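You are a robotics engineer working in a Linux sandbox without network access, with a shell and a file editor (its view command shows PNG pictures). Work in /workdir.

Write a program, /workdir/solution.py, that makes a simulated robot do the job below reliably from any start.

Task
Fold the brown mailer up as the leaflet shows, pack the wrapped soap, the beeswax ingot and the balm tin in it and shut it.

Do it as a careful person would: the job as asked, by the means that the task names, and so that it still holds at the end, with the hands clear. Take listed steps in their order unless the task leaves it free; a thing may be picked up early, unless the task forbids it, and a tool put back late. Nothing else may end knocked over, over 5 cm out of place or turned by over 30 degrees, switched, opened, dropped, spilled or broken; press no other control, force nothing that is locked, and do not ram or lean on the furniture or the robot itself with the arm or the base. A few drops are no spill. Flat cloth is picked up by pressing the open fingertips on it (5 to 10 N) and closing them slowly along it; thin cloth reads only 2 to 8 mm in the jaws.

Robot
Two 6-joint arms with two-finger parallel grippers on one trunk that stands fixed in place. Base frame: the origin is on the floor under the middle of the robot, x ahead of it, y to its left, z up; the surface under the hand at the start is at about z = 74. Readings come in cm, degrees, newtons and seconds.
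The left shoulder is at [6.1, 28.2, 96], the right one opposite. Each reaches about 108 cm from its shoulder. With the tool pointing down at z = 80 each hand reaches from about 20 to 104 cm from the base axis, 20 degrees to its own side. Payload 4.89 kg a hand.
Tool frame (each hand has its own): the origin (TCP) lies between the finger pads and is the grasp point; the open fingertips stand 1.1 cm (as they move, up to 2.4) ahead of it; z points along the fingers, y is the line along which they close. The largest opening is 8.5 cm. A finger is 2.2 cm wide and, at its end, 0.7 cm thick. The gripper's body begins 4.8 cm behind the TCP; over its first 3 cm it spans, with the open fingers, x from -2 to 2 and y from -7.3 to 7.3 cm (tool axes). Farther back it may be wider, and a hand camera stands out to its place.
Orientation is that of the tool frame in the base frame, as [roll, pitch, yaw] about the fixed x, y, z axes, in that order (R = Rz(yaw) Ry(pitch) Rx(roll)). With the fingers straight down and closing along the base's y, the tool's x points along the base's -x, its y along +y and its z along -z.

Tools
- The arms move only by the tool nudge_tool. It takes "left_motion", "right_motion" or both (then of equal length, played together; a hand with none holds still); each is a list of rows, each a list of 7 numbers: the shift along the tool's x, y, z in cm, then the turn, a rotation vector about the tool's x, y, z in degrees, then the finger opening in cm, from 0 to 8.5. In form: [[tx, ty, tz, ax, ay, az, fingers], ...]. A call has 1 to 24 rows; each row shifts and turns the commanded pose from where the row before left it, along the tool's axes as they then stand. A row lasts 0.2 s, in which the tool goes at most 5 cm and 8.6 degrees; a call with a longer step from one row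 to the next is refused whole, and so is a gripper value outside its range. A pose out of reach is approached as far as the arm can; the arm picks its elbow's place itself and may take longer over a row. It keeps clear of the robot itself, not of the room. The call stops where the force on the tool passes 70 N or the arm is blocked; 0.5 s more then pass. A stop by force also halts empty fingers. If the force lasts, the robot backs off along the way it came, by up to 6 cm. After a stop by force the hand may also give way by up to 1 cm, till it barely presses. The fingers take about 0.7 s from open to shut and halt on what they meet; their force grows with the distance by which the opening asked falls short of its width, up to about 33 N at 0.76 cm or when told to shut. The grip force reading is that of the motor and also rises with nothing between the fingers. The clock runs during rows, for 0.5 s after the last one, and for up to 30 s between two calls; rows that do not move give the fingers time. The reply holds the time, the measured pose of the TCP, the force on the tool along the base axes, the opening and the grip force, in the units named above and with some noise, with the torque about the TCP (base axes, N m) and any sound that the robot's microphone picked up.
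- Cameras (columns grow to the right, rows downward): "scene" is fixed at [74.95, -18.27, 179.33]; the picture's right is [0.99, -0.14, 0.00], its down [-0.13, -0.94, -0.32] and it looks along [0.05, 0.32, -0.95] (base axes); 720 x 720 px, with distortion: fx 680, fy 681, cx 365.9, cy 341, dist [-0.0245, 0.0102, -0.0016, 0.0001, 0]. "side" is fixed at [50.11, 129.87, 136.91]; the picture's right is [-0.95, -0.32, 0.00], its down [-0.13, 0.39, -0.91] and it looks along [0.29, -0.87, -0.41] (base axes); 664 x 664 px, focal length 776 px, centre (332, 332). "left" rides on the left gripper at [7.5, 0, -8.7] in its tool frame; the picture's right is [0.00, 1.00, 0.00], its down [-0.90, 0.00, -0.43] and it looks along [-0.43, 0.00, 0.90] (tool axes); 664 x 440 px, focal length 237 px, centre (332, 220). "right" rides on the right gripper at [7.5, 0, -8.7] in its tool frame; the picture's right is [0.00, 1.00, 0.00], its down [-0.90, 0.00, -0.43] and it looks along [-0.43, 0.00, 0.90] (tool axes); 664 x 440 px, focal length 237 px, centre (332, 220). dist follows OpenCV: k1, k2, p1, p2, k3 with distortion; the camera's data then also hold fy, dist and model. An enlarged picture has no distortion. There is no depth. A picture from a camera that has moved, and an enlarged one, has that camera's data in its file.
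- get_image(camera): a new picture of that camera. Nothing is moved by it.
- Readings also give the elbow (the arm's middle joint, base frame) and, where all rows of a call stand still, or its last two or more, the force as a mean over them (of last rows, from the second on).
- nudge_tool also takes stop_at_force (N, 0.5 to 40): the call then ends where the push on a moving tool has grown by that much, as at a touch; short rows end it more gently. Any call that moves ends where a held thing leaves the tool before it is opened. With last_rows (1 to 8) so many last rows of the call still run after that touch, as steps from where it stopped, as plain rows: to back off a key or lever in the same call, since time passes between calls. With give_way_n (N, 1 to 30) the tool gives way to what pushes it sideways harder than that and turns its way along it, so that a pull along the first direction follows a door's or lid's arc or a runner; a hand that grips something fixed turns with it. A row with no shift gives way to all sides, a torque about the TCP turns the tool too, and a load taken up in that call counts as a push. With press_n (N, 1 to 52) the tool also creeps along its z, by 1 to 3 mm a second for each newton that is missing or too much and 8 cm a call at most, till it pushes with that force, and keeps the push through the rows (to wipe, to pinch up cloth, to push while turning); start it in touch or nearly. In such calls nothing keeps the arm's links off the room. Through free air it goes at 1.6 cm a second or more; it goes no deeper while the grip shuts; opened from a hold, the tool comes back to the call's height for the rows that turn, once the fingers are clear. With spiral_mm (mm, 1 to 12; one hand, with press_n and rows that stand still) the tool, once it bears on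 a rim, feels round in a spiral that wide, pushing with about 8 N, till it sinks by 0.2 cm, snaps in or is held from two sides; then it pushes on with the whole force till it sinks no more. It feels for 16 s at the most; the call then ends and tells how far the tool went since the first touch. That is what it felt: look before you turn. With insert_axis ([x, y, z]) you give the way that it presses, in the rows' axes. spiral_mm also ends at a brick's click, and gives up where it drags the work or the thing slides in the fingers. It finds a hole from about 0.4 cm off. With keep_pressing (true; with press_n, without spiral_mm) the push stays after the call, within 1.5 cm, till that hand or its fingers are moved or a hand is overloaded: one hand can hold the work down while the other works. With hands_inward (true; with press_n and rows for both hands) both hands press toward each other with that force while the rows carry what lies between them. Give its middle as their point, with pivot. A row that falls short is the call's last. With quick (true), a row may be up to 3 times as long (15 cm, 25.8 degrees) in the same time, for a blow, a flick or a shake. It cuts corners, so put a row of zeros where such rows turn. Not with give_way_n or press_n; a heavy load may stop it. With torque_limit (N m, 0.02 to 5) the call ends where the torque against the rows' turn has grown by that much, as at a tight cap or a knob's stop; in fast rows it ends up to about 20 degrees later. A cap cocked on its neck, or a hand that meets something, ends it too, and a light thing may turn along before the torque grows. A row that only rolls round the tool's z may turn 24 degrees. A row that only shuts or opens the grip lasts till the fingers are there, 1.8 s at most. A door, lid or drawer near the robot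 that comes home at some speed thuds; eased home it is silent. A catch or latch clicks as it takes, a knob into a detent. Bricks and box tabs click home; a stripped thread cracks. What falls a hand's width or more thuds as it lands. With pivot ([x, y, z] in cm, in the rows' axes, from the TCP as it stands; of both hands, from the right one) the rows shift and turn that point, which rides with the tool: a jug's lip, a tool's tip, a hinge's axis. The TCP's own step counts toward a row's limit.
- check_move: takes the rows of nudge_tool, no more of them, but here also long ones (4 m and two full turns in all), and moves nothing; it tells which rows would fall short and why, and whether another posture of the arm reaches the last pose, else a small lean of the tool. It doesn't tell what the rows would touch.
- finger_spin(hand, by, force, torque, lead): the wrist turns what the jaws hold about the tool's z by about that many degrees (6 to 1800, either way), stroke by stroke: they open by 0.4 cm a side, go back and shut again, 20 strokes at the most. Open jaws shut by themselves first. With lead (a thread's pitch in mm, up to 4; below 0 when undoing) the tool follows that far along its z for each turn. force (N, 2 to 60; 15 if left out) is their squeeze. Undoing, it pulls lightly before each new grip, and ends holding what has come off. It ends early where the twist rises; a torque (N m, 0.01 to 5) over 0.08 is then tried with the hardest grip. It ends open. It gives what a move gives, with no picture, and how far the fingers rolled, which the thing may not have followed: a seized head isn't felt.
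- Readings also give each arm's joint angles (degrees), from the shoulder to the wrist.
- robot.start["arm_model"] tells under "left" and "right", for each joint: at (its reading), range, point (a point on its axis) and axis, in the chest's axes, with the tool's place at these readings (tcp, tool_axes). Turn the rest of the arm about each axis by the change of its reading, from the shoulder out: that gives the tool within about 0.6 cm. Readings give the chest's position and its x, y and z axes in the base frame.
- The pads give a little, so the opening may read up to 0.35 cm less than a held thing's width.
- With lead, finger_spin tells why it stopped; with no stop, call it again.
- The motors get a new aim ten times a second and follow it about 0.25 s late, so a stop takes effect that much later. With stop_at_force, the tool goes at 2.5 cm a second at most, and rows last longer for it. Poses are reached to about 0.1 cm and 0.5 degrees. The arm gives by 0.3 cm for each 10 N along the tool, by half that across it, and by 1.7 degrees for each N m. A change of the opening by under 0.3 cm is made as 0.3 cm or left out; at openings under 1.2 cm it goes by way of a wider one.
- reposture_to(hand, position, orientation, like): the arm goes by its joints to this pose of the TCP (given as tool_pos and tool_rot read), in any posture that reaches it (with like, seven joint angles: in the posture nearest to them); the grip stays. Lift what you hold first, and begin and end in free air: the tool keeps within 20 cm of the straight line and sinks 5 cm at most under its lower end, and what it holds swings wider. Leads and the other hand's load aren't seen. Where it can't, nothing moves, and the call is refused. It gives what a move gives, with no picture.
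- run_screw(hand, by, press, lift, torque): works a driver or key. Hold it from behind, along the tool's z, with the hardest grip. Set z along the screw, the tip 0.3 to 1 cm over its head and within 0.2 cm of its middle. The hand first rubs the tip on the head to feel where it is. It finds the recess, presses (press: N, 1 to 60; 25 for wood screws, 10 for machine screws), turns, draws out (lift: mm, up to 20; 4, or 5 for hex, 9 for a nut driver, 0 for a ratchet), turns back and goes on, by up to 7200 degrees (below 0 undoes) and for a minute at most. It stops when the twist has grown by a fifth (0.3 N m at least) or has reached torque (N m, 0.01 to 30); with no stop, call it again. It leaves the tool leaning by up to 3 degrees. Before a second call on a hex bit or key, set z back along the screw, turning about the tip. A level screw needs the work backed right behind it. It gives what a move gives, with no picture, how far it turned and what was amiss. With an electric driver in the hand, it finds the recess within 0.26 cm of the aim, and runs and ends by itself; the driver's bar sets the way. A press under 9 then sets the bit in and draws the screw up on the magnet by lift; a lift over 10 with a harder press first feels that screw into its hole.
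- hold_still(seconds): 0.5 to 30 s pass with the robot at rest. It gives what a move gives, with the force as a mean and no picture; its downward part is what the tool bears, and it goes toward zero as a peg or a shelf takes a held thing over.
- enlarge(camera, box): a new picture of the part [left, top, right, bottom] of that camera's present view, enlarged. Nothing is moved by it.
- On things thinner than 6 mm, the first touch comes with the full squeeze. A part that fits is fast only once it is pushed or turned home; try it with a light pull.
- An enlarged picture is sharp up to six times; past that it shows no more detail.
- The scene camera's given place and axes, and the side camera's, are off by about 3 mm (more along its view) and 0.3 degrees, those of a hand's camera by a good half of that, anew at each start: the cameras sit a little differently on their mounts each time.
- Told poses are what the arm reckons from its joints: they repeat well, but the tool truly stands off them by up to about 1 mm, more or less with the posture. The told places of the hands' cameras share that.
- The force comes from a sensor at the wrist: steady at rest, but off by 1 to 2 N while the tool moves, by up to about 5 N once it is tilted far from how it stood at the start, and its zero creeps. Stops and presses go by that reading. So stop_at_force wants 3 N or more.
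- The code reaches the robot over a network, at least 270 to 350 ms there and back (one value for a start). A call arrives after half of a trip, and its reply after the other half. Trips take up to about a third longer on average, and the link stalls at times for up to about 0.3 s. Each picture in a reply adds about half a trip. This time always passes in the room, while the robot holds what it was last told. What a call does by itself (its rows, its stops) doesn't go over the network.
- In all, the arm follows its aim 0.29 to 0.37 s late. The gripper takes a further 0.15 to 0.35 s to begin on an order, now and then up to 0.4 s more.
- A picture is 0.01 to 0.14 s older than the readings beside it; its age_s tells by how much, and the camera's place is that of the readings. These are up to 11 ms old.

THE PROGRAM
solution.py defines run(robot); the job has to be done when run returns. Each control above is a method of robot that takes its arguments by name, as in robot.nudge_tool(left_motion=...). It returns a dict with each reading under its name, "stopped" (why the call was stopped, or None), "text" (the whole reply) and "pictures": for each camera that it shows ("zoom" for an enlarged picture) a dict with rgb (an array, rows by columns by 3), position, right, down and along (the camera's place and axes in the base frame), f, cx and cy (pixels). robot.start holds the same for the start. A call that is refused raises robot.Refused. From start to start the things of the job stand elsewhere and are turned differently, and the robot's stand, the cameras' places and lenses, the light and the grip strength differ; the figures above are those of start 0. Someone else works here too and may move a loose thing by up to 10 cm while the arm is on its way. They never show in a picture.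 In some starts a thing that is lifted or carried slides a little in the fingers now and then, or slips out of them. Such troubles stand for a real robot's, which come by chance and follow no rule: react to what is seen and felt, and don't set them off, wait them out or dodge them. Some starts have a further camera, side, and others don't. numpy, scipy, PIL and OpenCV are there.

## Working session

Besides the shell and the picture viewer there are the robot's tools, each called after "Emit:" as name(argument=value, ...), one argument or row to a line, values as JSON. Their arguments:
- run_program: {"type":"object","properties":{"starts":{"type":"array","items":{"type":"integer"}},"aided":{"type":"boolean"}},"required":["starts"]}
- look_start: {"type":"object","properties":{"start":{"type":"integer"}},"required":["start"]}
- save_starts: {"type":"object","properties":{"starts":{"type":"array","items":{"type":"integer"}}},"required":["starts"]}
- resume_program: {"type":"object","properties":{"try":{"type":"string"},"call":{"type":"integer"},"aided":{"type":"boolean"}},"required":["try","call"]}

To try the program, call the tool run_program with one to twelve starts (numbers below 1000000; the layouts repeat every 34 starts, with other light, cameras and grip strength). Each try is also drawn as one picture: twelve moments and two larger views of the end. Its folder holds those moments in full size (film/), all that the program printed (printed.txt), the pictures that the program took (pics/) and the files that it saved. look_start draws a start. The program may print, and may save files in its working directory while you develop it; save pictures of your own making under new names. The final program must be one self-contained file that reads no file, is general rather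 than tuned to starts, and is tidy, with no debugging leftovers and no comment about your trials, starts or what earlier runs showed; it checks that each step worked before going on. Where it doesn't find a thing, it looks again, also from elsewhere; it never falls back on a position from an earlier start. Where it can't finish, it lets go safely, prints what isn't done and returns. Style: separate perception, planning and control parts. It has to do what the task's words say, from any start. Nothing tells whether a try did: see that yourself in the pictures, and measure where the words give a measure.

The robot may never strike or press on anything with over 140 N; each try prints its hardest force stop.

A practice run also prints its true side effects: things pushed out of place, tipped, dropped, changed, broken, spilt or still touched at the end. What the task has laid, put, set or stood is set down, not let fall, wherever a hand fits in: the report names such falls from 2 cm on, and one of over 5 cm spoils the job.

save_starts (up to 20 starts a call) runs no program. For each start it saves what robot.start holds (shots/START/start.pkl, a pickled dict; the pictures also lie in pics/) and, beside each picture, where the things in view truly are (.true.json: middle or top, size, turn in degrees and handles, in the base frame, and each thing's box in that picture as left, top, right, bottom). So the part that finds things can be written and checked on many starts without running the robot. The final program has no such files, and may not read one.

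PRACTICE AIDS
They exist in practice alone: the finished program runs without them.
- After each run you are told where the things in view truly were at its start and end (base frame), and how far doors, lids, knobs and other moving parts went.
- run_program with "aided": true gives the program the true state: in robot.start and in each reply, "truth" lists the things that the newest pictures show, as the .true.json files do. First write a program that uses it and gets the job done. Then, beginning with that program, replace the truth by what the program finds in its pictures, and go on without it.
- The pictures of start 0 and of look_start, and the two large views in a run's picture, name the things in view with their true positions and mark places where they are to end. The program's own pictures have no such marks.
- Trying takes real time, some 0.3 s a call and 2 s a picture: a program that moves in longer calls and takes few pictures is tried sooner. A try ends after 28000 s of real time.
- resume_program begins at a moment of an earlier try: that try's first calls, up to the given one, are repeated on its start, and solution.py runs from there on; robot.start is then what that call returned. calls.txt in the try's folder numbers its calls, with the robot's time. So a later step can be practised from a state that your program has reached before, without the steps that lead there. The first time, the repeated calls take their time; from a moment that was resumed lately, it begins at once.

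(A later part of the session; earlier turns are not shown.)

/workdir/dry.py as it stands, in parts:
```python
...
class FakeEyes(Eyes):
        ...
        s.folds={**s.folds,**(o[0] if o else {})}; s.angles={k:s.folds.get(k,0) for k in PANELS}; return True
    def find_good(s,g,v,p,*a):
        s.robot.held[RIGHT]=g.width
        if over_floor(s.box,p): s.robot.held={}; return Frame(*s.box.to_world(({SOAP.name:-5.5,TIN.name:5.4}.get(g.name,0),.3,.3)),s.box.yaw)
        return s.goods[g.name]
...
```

```bash
cd /workdir; ./lg 051_start29 +1 200 | sed -n '/^STEP 9/,$p' | sed 's/LOOK //; s/find_good/fg/; s/wrapped //' | cut -c1-165 | head -50; echo; ./lg 051_start12 +1 200 | sed -n '/^STEP 9/,/^STEP 12/p' | grep -E "LOOK|TOUCH|LEFT-T" | grep -v confirm | sed 's/LOOK //; s/find_good/fg/; s/wrapped //' | cut -c1-150 | head -16
```

```text
STEP 9 pack the soap after call 208
[209] seek<pack t=509.9 | r [23.09 5.82 22.42] F[ 0 0 -1] g8.53 p25
[210] seek<pack fg s0.99 s0.93 =0.62 soap right -> [ 89.4 -0.5 166.29] box [24.39 20.02 0.9 ] err [ 0.1 -0.1] -6
[211] pick<fetch check_move every row is in reach
[212] pick<fetch t=515.2 | r [24.45 19.88 6.25] F[ 0 -1 1] g7.33 p13
[213] pick<fetch fg s0.38 s0.86 =0.96 soap right -> [86.39 0.42 -6.71] box [23.48 17.02 0.9 ] err [-0.01 0.22] -1
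[214] seek<pack t=519.8 | r [24.43 13.9 22.39] F[ 0 0 -1] g8.53 p22
[215] seek<pack fg s0.96 s0.66 =0.88 soap right -> [86.48 0.27 -5.49] box [23.63 17.1 0.9 ] err [0.08 0.07] 1
[216] pick<fetch check_move every row is in reach
[217] pick<fetch t=526.0 | r [23.64 17.01 6.22] F[ 1 -2 1] g7.12 p14
[218] pick<fetch fg s0.60 s0.71 =0.95 soap right -> [86.36 0.4 -6.55] box [23.51 16.98 0.9 ] err [-0.04 0.2 ] -1
[219] pick<fetch t=527.8 | r [23.6 16.97 5.74] F[ 1 -1 1] g7.12 p14
[220] pick<fetch t=531.2 TOUCH | r [23.56 16.94 2.87] F[ 1 -1 2] g7.12 p14
[221] pick<fetch fit_good =0.95 soap right -> [86.37 0.44 -7.08] box [23.46 16.99 0.9 ] err [-0.03 0.24] -1
[222] seek<pack t=536.3 | r [23.64 10.96 22.32] F[ 0 0 -1] g8.32 p23
[223] seek<pack fg s0.99 s0.63 =0.76 soap right -> [86.51 0.29 -5.17] box [23.61 17.13 0.9 ] err [0.11 0.09] 1
[224] pick<fetch check_move every row is in reach
[225] pick<fetch t=541.9 | r [23.71 17.06 6.3 ] F[ 1 -2 1] g7.15 p14
[226] pick<fetch fg s0.59 s0.73 =0.59 soap right -> [82.31 0.5 -7.36] box [23.41 12.93 0.9 ] err [-4.09 0.3 ] -1
[227] seek<pack t=547.0 | r [23.74 11.08 22.33] F[ 0 0 -1] g8.37 p23
[228] seek<pack fg s0.96 s0.66 =0.75 soap right -> [86.43 0.26 -4.33] box [23.65 17.06 0.9 ] err [0.03 0.06] 2
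[229] pick<fetch check_move every row is in reach
[230] pick<fetch t=552.7 | r [23.76 17. 6.32] F[ 1 -2 0] g7.36 p14
[231] pick<fetch fg s0.64 s0.72 =0.60 soap right -> [ 82.31 0.53 172.38] box [23.39 12.94 0.9 ] err [-4.09 0.33] -2
[232] seek<pack t=558.4 | r [23.72 10.99 22.38] F[ 0 -1 -1] g8.53 p23
[233] seek<pack fg s0.97 s0.66 =0.75 soap right -> [86.49 0.26 -4.87] box [23.64 17.11 0.9 ] err [0.09 0.06] 1
[234] pick<fetch check_move every row is in reach
[235] pick<fetch t=564.0 | r [23.75 17.02 6.31] F[ 1 -2 1] g7.23 p14
[236] pick<fetch fg s0.60 s0.71 =0.59 soap right -> [82.3 0.49 -7.34] box [23.43 12.93 0.9 ] err [-4.1 0.29] -1
[237] seek<pack t=569.2 | r [23.73 11.09 22.31] F[ 1 -1 -1] g8.32 p23
[238] seek<pack fg s0.96 s0.66 =0.76 soap right -> [86.46 0.26 -4.73] box [23.65 17.09 0.9 ] err [0.06 0.06] 1
[239] pick<fetch check_move every row is in reach
[240] pick<fetch t=574.8 | r [23.66 17. 6.29] F[ 0 -1 1] g7.33 p14
[241] pick<fetch fg s0.64 s0.73 =0.60 soap right -> [ 82.32 0.52 172.2 ] box [23.4 12.94 0.9 ] err [-4.08 0.32] -2
[242] seek<pack t=579.9 | r [23.71 11. 22.35] F[ 0 -1 -1] g8.45 p23
[243] seek<pack fg s0.96 s0.66 =0.72 soap right -> [ 86.54 0.34 170.42] box [23.57 17.16 0.9 ] err [0.14 0.14] -4
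[244] pick<fetch check_move every row is in reach
[245] pick<fetch t=585.4 | r [23.68 17.06 6.25] F[ 1 -2 0] g7.33 p14
[246] pick<fetch fg s0.55 s0.87 =0.95 soap right -> [86.34 0.4 -6.56] box [23.5 16.97 0.9 ] err [-0.06 0.2 ] -1
[247] pick<fetch t=587.5 | r [23.57 16.89 5.76] F[ 1 -1 1] g7.33 p14
[248] pick<fetch t=590.9 TOUCH | r [23.57 16.88 2.87] F[ 1 -1 2] g7.33 p14
[249] pick<fetch fit_good =0.94 soap right -> [86.36 0.43 -7.02] box [23.47 16.99 0.9 ] err [-0.04 0.23] -1
[250] seek<pack t=595.9 | r [23.62 10.89 22.32] F[ 0 -1 -1] g8.27 p23
[251] seek<pack fg s0.99 s0.63 =0.74 soap right -> [86.49 0.26 -4.51] box [23.64 17.11 0.9 ] err [0.09 0.06] 1
[252] pick<fetch check_move every row is in reach
[253] pick<fetch t=601.6 | r [23.76 16.99 6.27] F[ 1 -2 1] g7.23 p14
[254] pick<fetch fg s0.59 s0.72 =0.95 soap right -> [86.34 0.4 -6.61] box [23.5 16.97 0.9 ] err [-0.06 0.2 ] -1
[255] pick<fetch t=603.5 | r [23.54 16.85 5.79] F[ 1 -2 1] g7.23 p14
[256] pick<fetch t=607.0 TOUCH | r [23.57 16.9 2.85] F[ 1 -2 1] g7.23 p14
[257] pick<fetch fit_good =0.93 soap right -> [86.37 0.39 -7.22] box [23.51 16.99 0.9 ] err [-0.03 0.19] -1

[212] seek<pack fg s0.68 s0.91 =0.61 soap right -> [ 83.13 -17.82 150.51] box [41.8 13.77 0.9 ] err [ 0.13 -0.02] -0
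[215] pick<fetch fg s0.40 s0.96 =0.91 soap right -> [ 83.08 -17.66 150.32] box [41.64 13.71 0.9 ] err [0.08 0.14] -1
[217] pick<fetch t=516.8 TOUCH | r [41.59 13.73 1.26] F[ 1 -2 2] g7.16 p3
[218] pick<fetch fit_good =0.95 soap right -> [ 83.1 -17.68 151.05] box [41.67 13.73 0.9 ] err [0.1 0.12] 0
[227] set_down<fetch t=536.8 TOUCH | r [-2.19 0.43 1.54] F[ 2 -1 1] g4.8 p42
[233] seek<pack fg s0.48 s0.96 =1.00 soap right -> [69.69 29.69 90.18] box [-5.67 0.32 0.3 ] err [ 0.09 -0.01] -1
[236] seek<pack fg s1.00 =1.00 balm tin right -> [68.64 -9.82 -0.81] box [33.83 -0.76 0.9 ] err [-0.06 -0.02] -2
[239] pick<fetch fg s1.00 =1.00 balm tin right -> [68.71 -9.83 0.33] box [33.84 -0.69 0.9 ] err [ 0.01 -0.03] -1
[241] pick<fetch t=562.9 TOUCH | r [33.79 -0.51 1.25] F[1 0 0] g7.4 p18
[242] pick<fetch fit_good =1.00 balm tin right -> [68.72 -9.83 -0.15] box [33.85 -0.68 0.9 ] err [ 0.02 -0.03] -1
[251] set_down<fetch t=581.4 TOUCH | r [2.17 1.59 0.98] F[2 0 0] g4.88 p40
[257] seek<pack fg s1.00 =0.96 balm tin right -> [70.85 18.49 0.65] box [5.38 1.46 0.3 ] err [ 0.05 -0.01] -0
[260] seek<pack fg s0.68 =0.51 beeswax ingot right -> [ 76.09 -13.89 150.76] box [37.76 6.7 0.9 ] err [ 0.29 -0.09] -0
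[263] pick<fetch fg s1.00 =0.90 beeswax ingot right -> [ 75.93 -13.65 149.95] box [37.52 6.54 0.9 ] err [0.13 0.15] -1
[265] pick<fetch t=609.1 TOUCH | r [37.51 6.8 1.29] F[1 1 1] g5.64 p6
[266] pick<fetch fit_good =0.87 beeswax ingot right -> [ 76. -13.64 149.83] box [37.51 6.61 0.9 ] err [0.2 0.16] -1
```

```bash
cd /workdir; ls; wc -l src/*.py; cat mk
```

```text
clr.py
dev
dry.py
geo.py
kin.py
lay.py
layouts.json
lg
lgs
lk.py
mk
mkres.py
mont.py
ortho.py
pics
pt.py
runs
sh.py
shots
solution.py
src
start0
  320 src/a_geom.py
   94 src/b_ctrl.py
  272 src/c_plan.py
  326 src/d_see.py
   15 src/e_lock.py
    2 src/e_res.py
  460 src/f_job.py
  117 src/x_dev.py
 1606 total
#!/bin/bash
# ./mk final | ./mk dev [extra.py ...]
cd /workdir/src; F="a_geom.py d_see.py c_plan.py b_ctrl.py f_job.py"
if [ "$1" = dev ]; then shift; F="$F x_dev.py $@"; fi
cat $F > ../solution.py; cd ..; python3 -m py_compile solution.py && rm -rf __pycache__; wc -l solution.py
```

```bash
cd /workdir; cat src/a_geom.py src/d_see.py
```

```text
"""Folds the brown mailer as its leaflet shows, packs the three goods in it and shuts it.

The blank is brought to the table's front edge, so that fingers can get under its panels. Each crease is
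bent past its angle and held there, because card springs back. A model of the mailer is fitted to the
pictures to follow it and to check every fold.
"""
import re
from collections import namedtuple
from functools import partial

import cv2
import numpy as np
from scipy import ndimage
from scipy.spatial.distance import cdist
from scipy.spatial.transform import Rotation

# ============================================================================
# Geometry (cm, degrees)
# ============================================================================
# Box frame: origin on the table under the middle of the mailer's floor,
# u to the right, v toward the lid, z up.

U, V, UP = np.eye(3)
LEFT, RIGHT = -1, 1
HAND = {LEFT: "left", RIGHT: "right"}
SIDES = (LEFT, RIGHT)

Pose = namedtuple("Pose", "p R gap")


def sin(deg):
    return np.sin(np.radians(deg))


def cos(deg):
    return np.cos(np.radians(deg))


def unit(vec):
    vec = np.asarray(vec, float)
    return vec / np.linalg.norm(vec)


def wrap(deg, period=360):
    return (deg + period / 2) % period - period / 2


def rot(axis, deg):
    x, y, z = unit(axis)
    K = np.array([[0, -z, y], [z, 0, -x], [-y, x, 0]])
    return np.eye(3) + sin(deg) * K + (1 - cos(deg)) * K @ K


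def turn_between(R0, R1):
    """Rotation vector in degrees, in the axes of R0, that leads to R1."""
    return Rotation.from_matrix(R0.T @ R1).as_rotvec(degrees=True)


DOWNWARD = np.diag([-1.0, 1.0, -1.0])  # tool axes of a hand that points down, its camera toward the robot


def lean_and_roll(R):
    """A hand's turn from DOWNWARD: a lean (a rotation vector) after a roll about its own axis, in radians."""
    axis = np.cross(-UP, R[:, 2])
    lean = axis / max(np.linalg.norm(axis), 1e-9) * np.arccos(np.clip(-R[2, 2], -1, 1))
    rolled = (Rotation.from_rotvec(lean).as_matrix() @ DOWNWARD).T @ R
    return np.append(lean, np.arctan2(rolled[1, 0], rolled[0, 0]))


def blend(a, b, share):
    """A pose between two in the base frame; the hand rolls the way that keeps the wrist off its stop."""
    turn = (1 - share) * lean_and_roll(a.R) + share * lean_and_roll(b.R)
    R = Rotation.from_rotvec(turn[:3]).as_matrix() @ DOWNWARD @ rot(UP, np.degrees(turn[3]))
    return Pose(a.p + share * (b.p - a.p), R, a.gap + share * (b.gap - a.gap))


def angle_between(a, b):
    """An upper bound on how far the hand turns, in degrees, as it blends from one pose to the other."""
    change = lean_and_roll(b.R) - lean_and_roll(a.R)
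    return np.degrees(np.linalg.norm(change[:3]) + abs(change[3]))


def shifted(pose, by, gap=None):
    return Pose(pose.p + np.asarray(by, float), pose.R, pose.gap if gap is None else gap)


def squeezing(pose):
    return pose._replace(gap=0)


def sweep(start, end, step):
    return np.linspace(start, end, 1 + max(1, int(np.ceil(abs(end - start) / step))))


def grid(xs, ys, step):
    return np.stack(np.meshgrid(sweep(*xs, step), sweep(*ys, step)), -1).reshape(-1, 2)


def at_height(points, z=0.0):
    return np.column_stack([points, np.full(len(points), z)])


class Frame:
    """A place and a turn about the vertical."""

    def __init__(self, x, y, z, yaw):
        self.origin, self.yaw, self.R = np.array([x, y, z], float), yaw, rot(UP, yaw)

    def to_world(self, points):
        return np.asarray(points, float) @ self.R.T + self.origin

    def to_local(self, points):
        return (np.asarray(points, float) - self.origin) @ self.R

    def pose(self, local):
        return Pose(self.to_world(local.p), self.R @ local.R, local.gap)

    def local_pose(self, pose):
        return Pose(self.to_local(pose.p), self.R.T @ pose.R, pose.gap)

    def near(self, other, distance, angle, period=360):
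        return (np.linalg.norm((self.origin - other.origin)[:2]) < distance
                and abs(wrap(self.yaw - other.yaw, period)) < angle)


def inside(polygon, points):
    """Which of the 2-D points lie in the polygon."""
    x, y = points[:, :1], points[:, 1:2]
    (x0, y0), (x1, y1) = polygon.T, np.roll(polygon, -1, 0).T
    crossing = ((y0 > y) != (y1 > y)) & (x < x0 + (y - y0) * (x1 - x0) / np.where(y1 == y0, 1, y1 - y0))
    return crossing.sum(1) % 2 == 1


def along_outline(corners, spacing, closed=True):
    corners = np.asarray(corners, float)
    ends = np.roll(corners, -1, 0) if closed else corners[1:]
    return np.vstack([np.linspace(a, b, 2 + int(np.linalg.norm(b - a) / spacing)) for a, b in zip(corners, ends)])


# ---------------------------------------------------------------- the mailer

CARD = 0.3
Panel = namedtuple("Panel", "parent hinge axis outline")


def _both_halves(right_half):
    return list(right_half) + [(-u, v) for u, v in reversed(right_half)]


def _mailer_panels():
    notch = [(1.05, -13.2), (0.9, -12.6), (0.5, -12.17)]
    ear = [(10, 6.6), (15.5, 6.6), (15.88, 6.95), (15.88, 11.35), (13.3, 12.78), (10, 12.93)]
    wing = [(9.2, 13.45), (10.4, 13.73), (11.55, 14.33), (12.66, 15.35), (13.9, 16.9), (15, 18.55), (15, 22.87), (9.2, 24.97)]
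    tab = [(24.33, 2.3), (24.55, 2.4), (24.55, 4.4), (24.33, 4.5), (24.33, 5.85)]
    inner = [(17.81, -6.1)] + [(u, -v) for u, v in reversed(tab)] + tab + [(17.81, 6.1)]
    flap = [(8.7, 25.64), (8.7, 29.8), (8.15, 31.1), (6.8, 31.83)]
    table = {
        "floor": (None, (0, 0), U, _both_halves([(10.32, -6.4), (10.32, 6.4)])),
        "front": ("floor", (0, -6.4), -U, _both_halves([(10, -6.4), (10, -13.2)] + notch)),
        "back": ("floor", (0, 6.4), U, _both_halves([(10, 6.4), (10, 13.2)])),
        "lid": ("back", (0, 13.2), U, _both_halves([(9.2, 13.2), (9.2, 25.64)])),
        "flap": ("lid", (0, 25.64), U, _both_halves(flap)),
    }
    for s in SIDES:
        for name, parent, hinge_u, outline in (
                ("front ear", "front", 10, [(u, -v) for u, v in ear]),
                ("back ear", "back", 10, ear),
                ("outer", "floor", 10.32, [(10.32, -6.45), (17.13, -6.45), (17.13, 6.45), (10.32, 6.45)]),
                ("top", ("outer", s), 17.13, [(17.13, -6.1), (17.81, -6.1), (17.81, 6.1), (17.13, 6.1)]),
                ("inner", ("top", s), 17.81, inner),
                ("wing", "lid", 9.2, wing)):
            table[name, s] = (parent, (s * hinge_u, 0), -s * V, [(s * u, v) for u, v in outline])
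    return {name: Panel(parent, np.array([*hinge, CARD / 2]), axis, np.array(outline, float))
            for name, (parent, hinge, axis, outline) in table.items()}


PANELS = _mailer_panels()


def panel_motion(name, angles):
    """(R, t) that carries points of the flat blank to where the folded panel has them."""
    panel = PANELS[name]
    if panel.parent is None:
        return np.eye(3), np.zeros(3)
    R, t = panel_motion(panel.parent, angles)
    fold = rot(panel.axis, angles.get(name, 0))
    return R @ fold, t + R @ (panel.hinge - fold @ panel.hinge)


def panel_point(name, angles, u, v, z=CARD / 2):
    R, t = panel_motion(name, angles)
    return R @ [u, v, z] + t


def side_folds(s, ears, outer=0, top=0, inner=0):
    return {("front ear", s): ears, ("back ear", s): ears, ("outer", s): outer, ("top", s): top, ("inner", s): inner}


TRAY = {"front": 89, "back": 89, **side_folds(LEFT, 90, 90, 90, 90), **side_folds(RIGHT, 90, 90, 90, 90)}


def _blank_points():
    spots = grid((-25, 25), (-14, 32), 2)
    return at_height(np.vstack([part for panel in PANELS.values()
                                for part in (along_outline(panel.outline, 1), spots[inside(panel.outline, spots)])]))


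BLANK = _blank_points()


# ----------------------------------------------------------- the other things

def rectangle(width, length):
    return np.array([(width, length), (-width, length), (-width, -length), (width, -length)]) / 2


def circle(diameter):
    return np.array([(cos(a), sin(a)) for a in range(0, 360, 15)]) * diameter / 2


# The outline has its length along v. It is drawn up from `bottom` to `top`, the part that has the thing's colour.
# `period` is the turn after which it looks the same.
Thing = namedtuple("Thing", "name outline width bottom top period")
SOAP = Thing("wrapped soap", rectangle(4.8, 7.4), 4.8, 0, 1.9, 180)
INGOT = Thing("beeswax ingot", rectangle(3.2, 8.0), 3.2, 0, 1.6, 180)
TIN = Thing("balm tin", circle(4.9), 5.0, 1.15, 1.6, 15)
BOARD = Thing("order board", rectangle(13, 26), 13, 0, 0.9, 180)
TABLE_RIM = Thing("table", rectangle(80, 6) + (-22, 3), 80, -0.01, 0, 360)
ROUGH_TABLE_HEIGHT = 74.0


def off_board(board, points):
    """How far outside the board's outline the points lie; below 0 inside."""
    beyond = np.abs(board.to_local(points)[..., :2]) - BOARD.outline[0]
    return np.linalg.norm(np.maximum(beyond, 0), axis=-1) + np.minimum(beyond.max(-1), 0)


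def over_floor(box, point):
    return inside(PANELS["floor"].outline, box.to_local(point)[None])[0]


# --------------------------------------------------------------- the gripper

OPEN = 8.5
PAD_HALF_WIDTH, PAD_THICKNESS, PAD_LENGTH = 1.1, 0.6, 3.7


def tip_reach(gap):
    """How far the fingertips stand ahead of the TCP; they swing forward as they close."""
    return np.sqrt(5.749 ** 2 - (gap / 2 - 0.57) ** 2) - 3.3


def finger_points(gap):
    """Points on the edges of both pads, in tool axes, from midway between the fingertips."""
    edges = [np.linspace((x, s * y, 0), (x, s * y, -PAD_LENGTH), 38)
             for s in SIDES for x in (-PAD_HALF_WIDTH, PAD_HALF_WIDTH) for y in (gap / 2, gap / 2 + PAD_THICKNESS)]
    return np.vstack(edges)


def leaning(azimuth=0, tilt=0, closing=-U):
    """Tool axes, in the box frame, of a hand whose wrist leans by tilt toward the azimuth (0 is +u).

    The fingers close as nearly along `closing` as they can: -U puts the camera on the -v side,
    -V on the +u side and V on the -u side.
    """
    z = -np.array([sin(tilt) * cos(azimuth), sin(tilt) * sin(azimuth), cos(tilt)])
    y = unit(closing - z * (closing @ z))
    return np.column_stack([np.cross(y, z), y, z])


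def tip_at(point, R, gap=0.0):
    return Pose(np.asarray(point, float) - R[:, 2] * tip_reach(gap), R, gap)


def tip_of(pose):
    return pose.p + pose.R[:, 2] * tip_reach(pose.gap)


def raised(pose, height):
    """The pose, lifted if need be till its fingertips are at that height."""
    return shifted(pose, UP * max(0, height - tip_of(pose)[2]))


def lowest(pose):
    return tip_of(pose)[2] + (finger_points(pose.gap) @ pose.R[2]).min()


def standing_at(u, v, z, R, gap=0.0):
    """Pose with the fingertips over (u, v) and their lowest corner at height z."""
    return tip_at([u, v, z - (finger_points(gap) @ R[2]).min()], R, gap)


def against(name, angles, u, v, R, gap=0.0, clear=0.0, face=-1, finger=0):
    """Pose whose fingers touch a panel's outer (face -1) or inner (+1) side, the tips by its point (u, v).

    With `finger` (the sign of its y in tool axes), that finger alone does so.
    """
    Rp, t = panel_motion(name, angles)
    offset = V * finger * gap / 2
    points = finger_points(gap)
    points = (points[points[:, 1] * finger >= 0] - offset) @ (Rp.T @ R).T + [u, v, 0]
    over = points[inside(PANELS[name].outline, points), 2]
    height = -over.max() - clear if face < 0 else CARD - over.min() + clear
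    return tip_at(Rp @ [u, v, height] + t - R @ offset, R, gap)


def from_side(side, azimuth, tilt):
    """Tool axes of a hand that leans out to its own side, and toward +v by the azimuth; its camera is in front."""
    return leaning(90 - side * (90 - azimuth), tilt, -np.array([cos(azimuth), side * sin(azimuth), 0]))


def gripping(name, angles, u, v, away, camera, gap=0.0):
    """Pose whose fingertips pinch a panel at its point (u, v).

    `away` points from there to the wrist and `camera` to the camera's side, both as on the flat blank.
    """
    z = -unit(away)
    x = unit(camera - z * (camera @ z))
    Rp, t = panel_motion(name, angles)
    return tip_at(Rp @ [u, v, CARD / 2] + t, Rp @ np.column_stack([x, np.cross(z, x), z]), gap)


# ============================================================================
# Perception: flat-faced models are fitted to colour edges in the pictures
# ============================================================================

Slab = namedtuple("Slab", "R t outline thickness")
Contour = namedtuple("Contour", "slab local points normals free")
Sighting = namedtuple("Sighting", "frame angles support")

# Weights on log(red, green, blue) under which a thing stands out from what lies around it.
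WARM = (1.0, 0.0, -1.0)
TINT = {SOAP.name: (-1.3, 3.0, -1.7), INGOT.name: (-0.4, 1.4, -1.0), TIN.name: (0.6, -1.1, 0.5),
        BOARD.name: WARM, TABLE_RIM.name: (-1.0, 1.3, 0.0)}

# How far a camera may sit from its given place (cm) and axes (degrees).
MOUNT_PLAY = {"left": [0.18] * 6, "right": [0.18] * 6, "scene": [0.3, 0.3, 0.6, 0.3, 0.3, 0.3]}


def mailer_model(z, angles, place):
    """The mailer's slabs; a place is (x, y, yaw)."""
    frame = frame_of(place, z)
    motions = {name: panel_motion(name, angles) for name in PANELS}
    return [Slab(frame.R @ R, frame.to_world(t), PANELS[name].outline, CARD) for name, (R, t) in motions.items()]


def thing_model(z, thing, place):
    frame = frame_of(place, z + thing.bottom)
    return [Slab(frame.R, frame.origin, thing.outline, thing.top - thing.bottom)]


def frame_of(place, z):
    return Frame(place[0], place[1], z, place[2])


def place_of(frame):
    return np.append(frame.origin[:2], frame.yaw)


def around(point, reach, step):
    return grid((-reach, reach), (-reach, reach), step) + point[:2]


class View:
    """A picture with its camera; `mount` corrects the camera's place (cm) and turn (degrees) in its own axes."""

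    def __init__(self, camera, picture, mount, gap=None):
        self.camera, self.picture, self.gap = camera, picture, gap
        self.logs = np.log(cv2.GaussianBlur(np.asarray(picture["rgb"], np.float32), (0, 0), 0.9) + 20)
        self.remount(mount)

    def remount(self, mount):
        axes = np.column_stack([self.picture[key] for key in ("right", "down", "along")])
        self.eye = self.picture["position"] + axes @ mount[:3]
        self.axes = axes @ Rotation.from_rotvec(mount[3:], degrees=True).as_matrix()

    def project(self, points):
        """Columns, rows and whether the picture shows the points."""
        picture = self.picture
        x, y, z = np.moveaxis((points - self.eye) @ self.axes, -1, 0)
        x, y = x / np.maximum(z, 1), y / np.maximum(z, 1)
        if "dist" in picture:
            k1, k2, p1, p2, k3 = picture["dist"][:5]
            r = x * x + y * y
            radial = 1 + r * (k1 + r * (k2 + r * k3))
            x, y = x * radial + 2 * p1 * x * y + p2 * (r + 2 * x * x), y * radial + p1 * (r + 2 * y * y) + 2 * p2 * x * y
        column, row = picture["cx"] + picture["f"] * x, picture["cy"] + picture.get("fy", picture["f"]) * y
        height, width = self.logs.shape[:2]
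        shown = (z > 1) & (column > 1) & (column < width - 2) & (row > 1) & (row < height - 2)
        if self.gap is not None:
            aside, jaw = np.abs(x), self.gap / 25
            shown &= (y < 0.06 + 0.6 * np.maximum(aside - jaw - 0.3, 0)) | ((aside < jaw - 0.1) & (y < 0.55))
        return column, row, shown

    def sample(self, image, points):
        """The image's values where it shows the points, and nan elsewhere."""
        column, row, shown = self.project(points)
        return np.where(shown, ndimage.map_coordinates(image, [row, column], order=1, mode="nearest"), np.nan)


def rim(outline, spacing):
    """Points spread along an outline, with its outward normals there."""
    sides = np.roll(outline, -1, 0) - outline
    lengths = np.linalg.norm(sides, axis=1)
    ends = np.cumsum(lengths)
    along = np.arange(spacing / 2, ends[-1], spacing)
    i = np.searchsorted(ends, along)
    tangents = sides[i] / lengths[i, None]
    winding = np.sign((outline[:, 0] * sides[:, 1] - outline[:, 1] * sides[:, 0]).sum())
    return outline[i] + tangents * (along - ends[i] + lengths[i])[:, None], winding * tangents[:, ::-1] * [1, -1]


def first_hit(slabs, eye, points):
    """How far behind each point the line of sight first meets a slab (below 0: in front of it)."""
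    share = np.full(len(points), np.inf)
    for slab in slabs:
        start, rays = (eye - slab.t) @ slab.R, (points - eye) @ slab.R
        with np.errstate(divide="ignore"):
            cut = (slab.thickness / 2 - start[2]) / rays[:, 2]
        near = np.flatnonzero((cut > 0) & (cut < share))
        near = near[inside(slab.outline, start + rays[near] * cut[near, None])]
        share[near] = cut[near]
    return (share - 1) * np.linalg.norm(points - eye, axis=1)


def contour(model, eye, spacing=0.5, screens=()):
    """The edges that bound the model's slabs as seen from the eye; `free` ones have no slab behind them."""
    parts = []
    for index, slab in enumerate(model):
        flat, outward = map(at_height, rim(slab.outline, spacing))
        rays = flat + UP * slab.thickness / 2 - (eye - slab.t) @ slab.R
        normals = np.cross(np.cross(UP, outward), rays)
        normals *= np.copysign(1 / np.linalg.norm(normals, axis=1), (normals * outward).sum(1))[:, None]
        local = flat + np.outer(normals[:, 2] > 0, UP * slab.thickness)
        parts.append((np.full(len(flat), index), local, local @ slab.R.T + slab.t, normals @ slab.R.T))
    slab, local, points, normals = map(np.concatenate, zip(*parts))
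    behind = first_hit(model, eye, points + 0.25 * normals)
    seen = (behind > 1.5) & (first_hit([*model, *screens], eye, points + 0.02 * normals) > -0.3)
    return Contour(slab[seen], local[seen], points[seen], normals[seen], np.isinf(behind[seen]))


def edge_profiles(view, edges, tint, offsets):
    """For each contour point, how strongly the picture shows an edge between successive offsets along its normal.

    A free edge shows as a fall of the tint, one in front of another slab as a change of brightness.
    """
    points = edges.points[:, None] + offsets[:, None] * edges.normals[:, None]
    strength = np.empty((len(points), len(offsets) - 1))
    strength[edges.free] = -np.diff(view.sample(view.logs @ tint, points[edges.free])) - 0.015
    strength[~edges.free] = 0.6 * (np.abs(np.diff(view.sample(view.logs[..., 1], points[~edges.free]))) - 0.03)
    return np.maximum(strength, 0) / 0.25


def support(model, views, tint, screens=()):
    """For each contour point that the views show, from 0 to 1, how clearly an edge lies on it."""
    found = []
    for view in views:
        profiles = edge_profiles(view, contour(model, view.eye, screens=screens), tint, np.linspace(-0.25, 0.25, 5))
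        found.append(np.minimum(profiles.sum(1) / 0.6, 1))
    found = np.concatenate(found)
    return found[~np.isnan(found)]


def fit(build, start, spread, views, tint, windows=(0.8, 0.4, 0.2, 0.12), screens=(), cameras=()):
    """The parameters, near `start`, for which the contours of build(parameters) lie best on the views' edges.

    The last parameters are the mounts of the given cameras, six for each.
    """
    start, spread = np.asarray(start, float), np.asarray(spread, float)
    params, own = start.copy(), len(start) - 6 * len(cameras)
    for window in windows:
        offsets = np.linspace(-2.5, 2.5, 21) * window
        between = (offsets[1:] + offsets[:-1]) / 2
        model = build(params[:own])
        nudged = [build(params[:own] + 1e-3 * step) for step in np.eye(own)]
        motions = [(np.array([s.R for s in slabs]), np.array([s.t for s in slabs])) for slabs in nudged]
        profiles, slopes = [], []
        for view in views:
            if cameras:
                view.remount(params[own:].reshape(-1, 6)[cameras.index(view.camera)])
            edges = contour(model, view.eye, screens=screens)
            profiles.append(np.nan_to_num(edge_profiles(view, edges, tint, offsets)))
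            moved = [np.einsum("nij,nj->ni", R[edges.slab], edges.local) + t[edges.slab] for R, t in motions]
            swing = np.radians(np.cross(edges.points - view.eye, edges.normals))
            by_mount = -np.hstack([edges.normals @ view.axes, swing @ view.axes])
            slopes.append(np.column_stack([((m - edges.points) * edges.normals).sum(1) / 1e-3 for m in moved]
                                          + [by_mount * (camera == view.camera) for camera in cameras]))
        profiles, slopes = np.vstack(profiles), np.vstack(slopes) * spread
        step, gone = np.zeros(len(params)), (params - start) / spread
        for _ in range(8):
            votes = profiles * np.exp(-0.5 * ((between - (slopes @ step)[:, None]) / window) ** 2)
            mass = votes.sum(1) + 1e-9
            weighted = slopes.T * np.minimum(mass, 1) / (0.1 ** 2 + window ** 2)
            step = np.linalg.solve(weighted @ slopes + np.eye(len(params)), weighted @ (votes @ between / mass) - gone)
        params = params + step * spread
    return params


def search(build, views, tint, centres, yaws, depth):
    """The place at which the model stands out best from its surroundings, and how well, up to 1.

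    The tint is compared at `depth` inside and outside the model's outline.
    """
    images, middle = [view.logs @ tint for view in views], centres.mean(0)
    shifts = at_height(centres - middle)[:, None]
    scores = []
    for yaw in yaws:
        contrasts = []
        for view, image in zip(views, images):
            edges = contour(build((*middle, yaw)), view.eye, 1.5 * depth)
            points, across = shifts + edges.points[edges.free], depth * edges.normals[edges.free]
            contrasts.append(view.sample(image, points - across) - view.sample(image, points + across))
        contrast = np.clip(np.hstack(contrasts) / 0.2, -1, 1)
        scores.append(np.nansum(contrast, 1) / np.maximum(np.isfinite(contrast).sum(1), contrast.shape[1] / len(views)))
    turn, centre = np.unravel_index(np.argmax(scores), np.shape(scores))
    return np.append(centres[centre], yaws[turn]), scores[turn][centre]


def share(supports):
    """The mean support, which counts for less where little is seen."""
    return supports.sum() / max(len(supports), 20)


def follow(views, frame, folds):
    """Fit the mailer's place and all its hinges, from a guess at them."""
    hinges = [name for name in PANELS if name != "floor"]
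    guess = np.array([folds.get(name, 0) for name in hinges], float)

    def build(params):
        return mailer_model(frame.origin[2], dict(zip(hinges, params[3:])), params[:3])

    spread = [0.7, 0.7, 2, *np.where(guess % 90 == 0, 1, 4)]
    params = fit(build, [*place_of(frame), *guess], spread, views, WARM)
    return Sighting(frame_of(params, frame.origin[2]), dict(zip(hinges, params[3:])), support(build(params), views, WARM))


def nearest_stage(stages, angles):
    return min(stages, key=lambda stage: sum((angle - stage.get(name, 0)) ** 2 for name, angle in angles.items()))


class Eyes:
    """Takes the pictures and keeps what they have shown.

    `desk` is a frame on the table's front edge, ahead of the robot; `board` and `box` are those things' frames.
    `folds` is the stage that the mailer has reached, and `angles` are its hinges as last measured.
    """

    def __init__(self, robot):
        self.robot, self.table = robot, ROUGH_TABLE_HEIGHT
        self.mounts = {camera: np.zeros(6) for camera in MOUNT_PLAY}
        self.overview = self.desk = self.board = self.box = None
        self.folds, self.angles = {}, {}

    def view(self, camera):
        reply = self.robot.get_image(camera=camera)
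        return View(camera, reply["pictures"][camera], self.mounts[camera], reply.get(camera + "_finger_gap"))

    def close_up(self, point, size=58):
        """The scene camera's view of a square around the point."""
        whole = self.overview
        height, width = whole.logs.shape[:2]
        half = min(whole.picture["f"] * size / ((point - whole.eye) @ whole.axes[:, 2]), height, width) / 2
        middle = np.clip(whole.project(point)[:2], half, (width - half, height - half))
        reply = self.robot.enlarge(camera="scene", box=[int(c) for c in (*(middle - half), *(middle + half))])
        return View("scene", reply["pictures"]["zoom"], self.mounts["scene"])

    def mailer_views(self):
        return [self.view("left"), self.view("right"), self.close_up(self.box.to_world((0, 6, 4)))]

    def find_layout(self, hand_cameras):
        """Find the table's edge, the flat blank and the board roughly. False if one of them is not seen."""
        self.overview = self.view("scene")
        views, z = [self.overview, *map(self.view, hand_cameras)], self.table
        desk, desk_score = search(partial(thing_model, z, TABLE_RIM), views, TINT[TABLE_RIM.name],
                                  at_height(sweep(40, 75, 0.5)), sweep(-100, -80, 1), 0.6)
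        region = (desk[0], desk[0] + 48), (-40, 70)
        box, box_score = search(partial(mailer_model, z, {}), views, WARM, grid(*region, 1.5), np.arange(0, 360, 5), 1.3)
        centres = grid(*region, 1.2)
        centres = centres[cdist(centres, frame_of(box, z).to_world(BLANK)[:, :2]).min(1) > 5]
        board, board_score = search(partial(thing_model, z, BOARD), views, WARM, centres, np.arange(0, 180, 6), 1.0)
        self.desk, self.box, self.board = (frame_of(place, z) for place in (desk, box, board))
        return desk_score > 0.15 and min(box_score, board_score) > 0.5

    def calibrate(self, views):
        """Fit the blank and the cameras' mounts to views from several sides, then the board and the table's edge.

        False if the views do not agree.
        """
        z, cameras = self.table, list(MOUNT_PLAY)
        blank = partial(mailer_model, z, {})
        params = fit(blank, [*place_of(self.box), *np.zeros(6 * len(cameras))], np.hstack([2, 2, 5, *MOUNT_PLAY.values()]),
                     views, WARM, (1, 1, 0.8, 0.4, 0.2, 0.12, 0.12), cameras=cameras)
        if min(share(support(blank(params), [view], WARM)) for view in views) < 0.5:
            return False
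        self.box, self.mounts = frame_of(params, z), dict(zip(cameras, params[3:].reshape(-1, 6)))
        self.board = frame_of(fit(partial(thing_model, z, BOARD), place_of(self.board), (2, 2, 5), views, WARM), z)
        over_table = [view for view in views if self.desk.to_local(view.eye)[1] > 1]
        self.desk = frame_of(fit(partial(thing_model, z, TABLE_RIM), place_of(self.desk), (1, 0.01, 2), over_table,
                                 TINT[TABLE_RIM.name], screens=blank(params)), z)
        return True

    def watch(self, outcomes):
        """Find the mailer anew, and which of the given changes its folds have undergone. False if it is not seen."""
        views = self.mailer_views()
        stages = [{**self.folds, **change} for change in outcomes or [{}]]
        place, _ = search(partial(mailer_model, self.table, stages[0]), views, WARM,
                          around(self.box.origin, 12, 1.2), self.box.yaw + sweep(-25, 25, 5), 1.1)
        found = frame_of(place, self.table)
        guesses = [self.box] if found.near(self.box, 1, 3) else [self.box, found]
        best = max((follow(views, guess, stage) for guess in guesses for stage in stages),
                   key=lambda sighting: (sighting.support - 0.4).sum())
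        stage = nearest_stage(stages, best.angles)
        if not best.frame.near(self.box, 0.5, 1.5):
            best = follow(views, best.frame, stage)
        if share(best.support) < 0.36:
            return False
        self.box, self.folds, self.angles = best.frame, stage, best.angles
        return True

    def shows(self, folds):
        return all(self.folds.get(name) == angle and self.angles[name] > angle - 10 for name, angle in folds.items())

    def ground(self, point):
        """The height of what a good at that point would lie on."""
        point = np.append(point[:2], 0)
        if off_board(self.board, point) < 0:
            return self.table + BOARD.top
        return self.table + CARD * over_floor(self.box, point)

    def find_good(self, good, view, point, reach, clarity):
        """The good's frame if the view shows it within reach of the point, else None."""
        centres = around(point, reach, 0.7)
        # The soap's tint responds to the ingot too, so the ingot is found first and left out.
        for thing in (INGOT, good) if good is SOAP else (good,):
            place, score = search(partial(thing_model, self.ground(point), thing), [view], TINT[thing.name],
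                                  centres, np.arange(0, thing.period, 15), 0.7)
            if score > 0.75:
                centres = centres[np.linalg.norm(centres - place[:2], axis=1) > 3.5]
        return self.fit_good(good, view, place, clarity) if score > 0.55 else None

    def fit_good(self, good, view, guess, clarity):
        """The good's frame close to a guessed place, or None if its outline has less support than `clarity`."""
        z, tint = self.ground(guess), TINT[good.name]
        build = partial(thing_model, z, good)
        place = fit(build, guess, (1, 1, 10), [view], tint)
        return frame_of(place, z) if share(support(build(place), [view], tint)) > clarity else None
```

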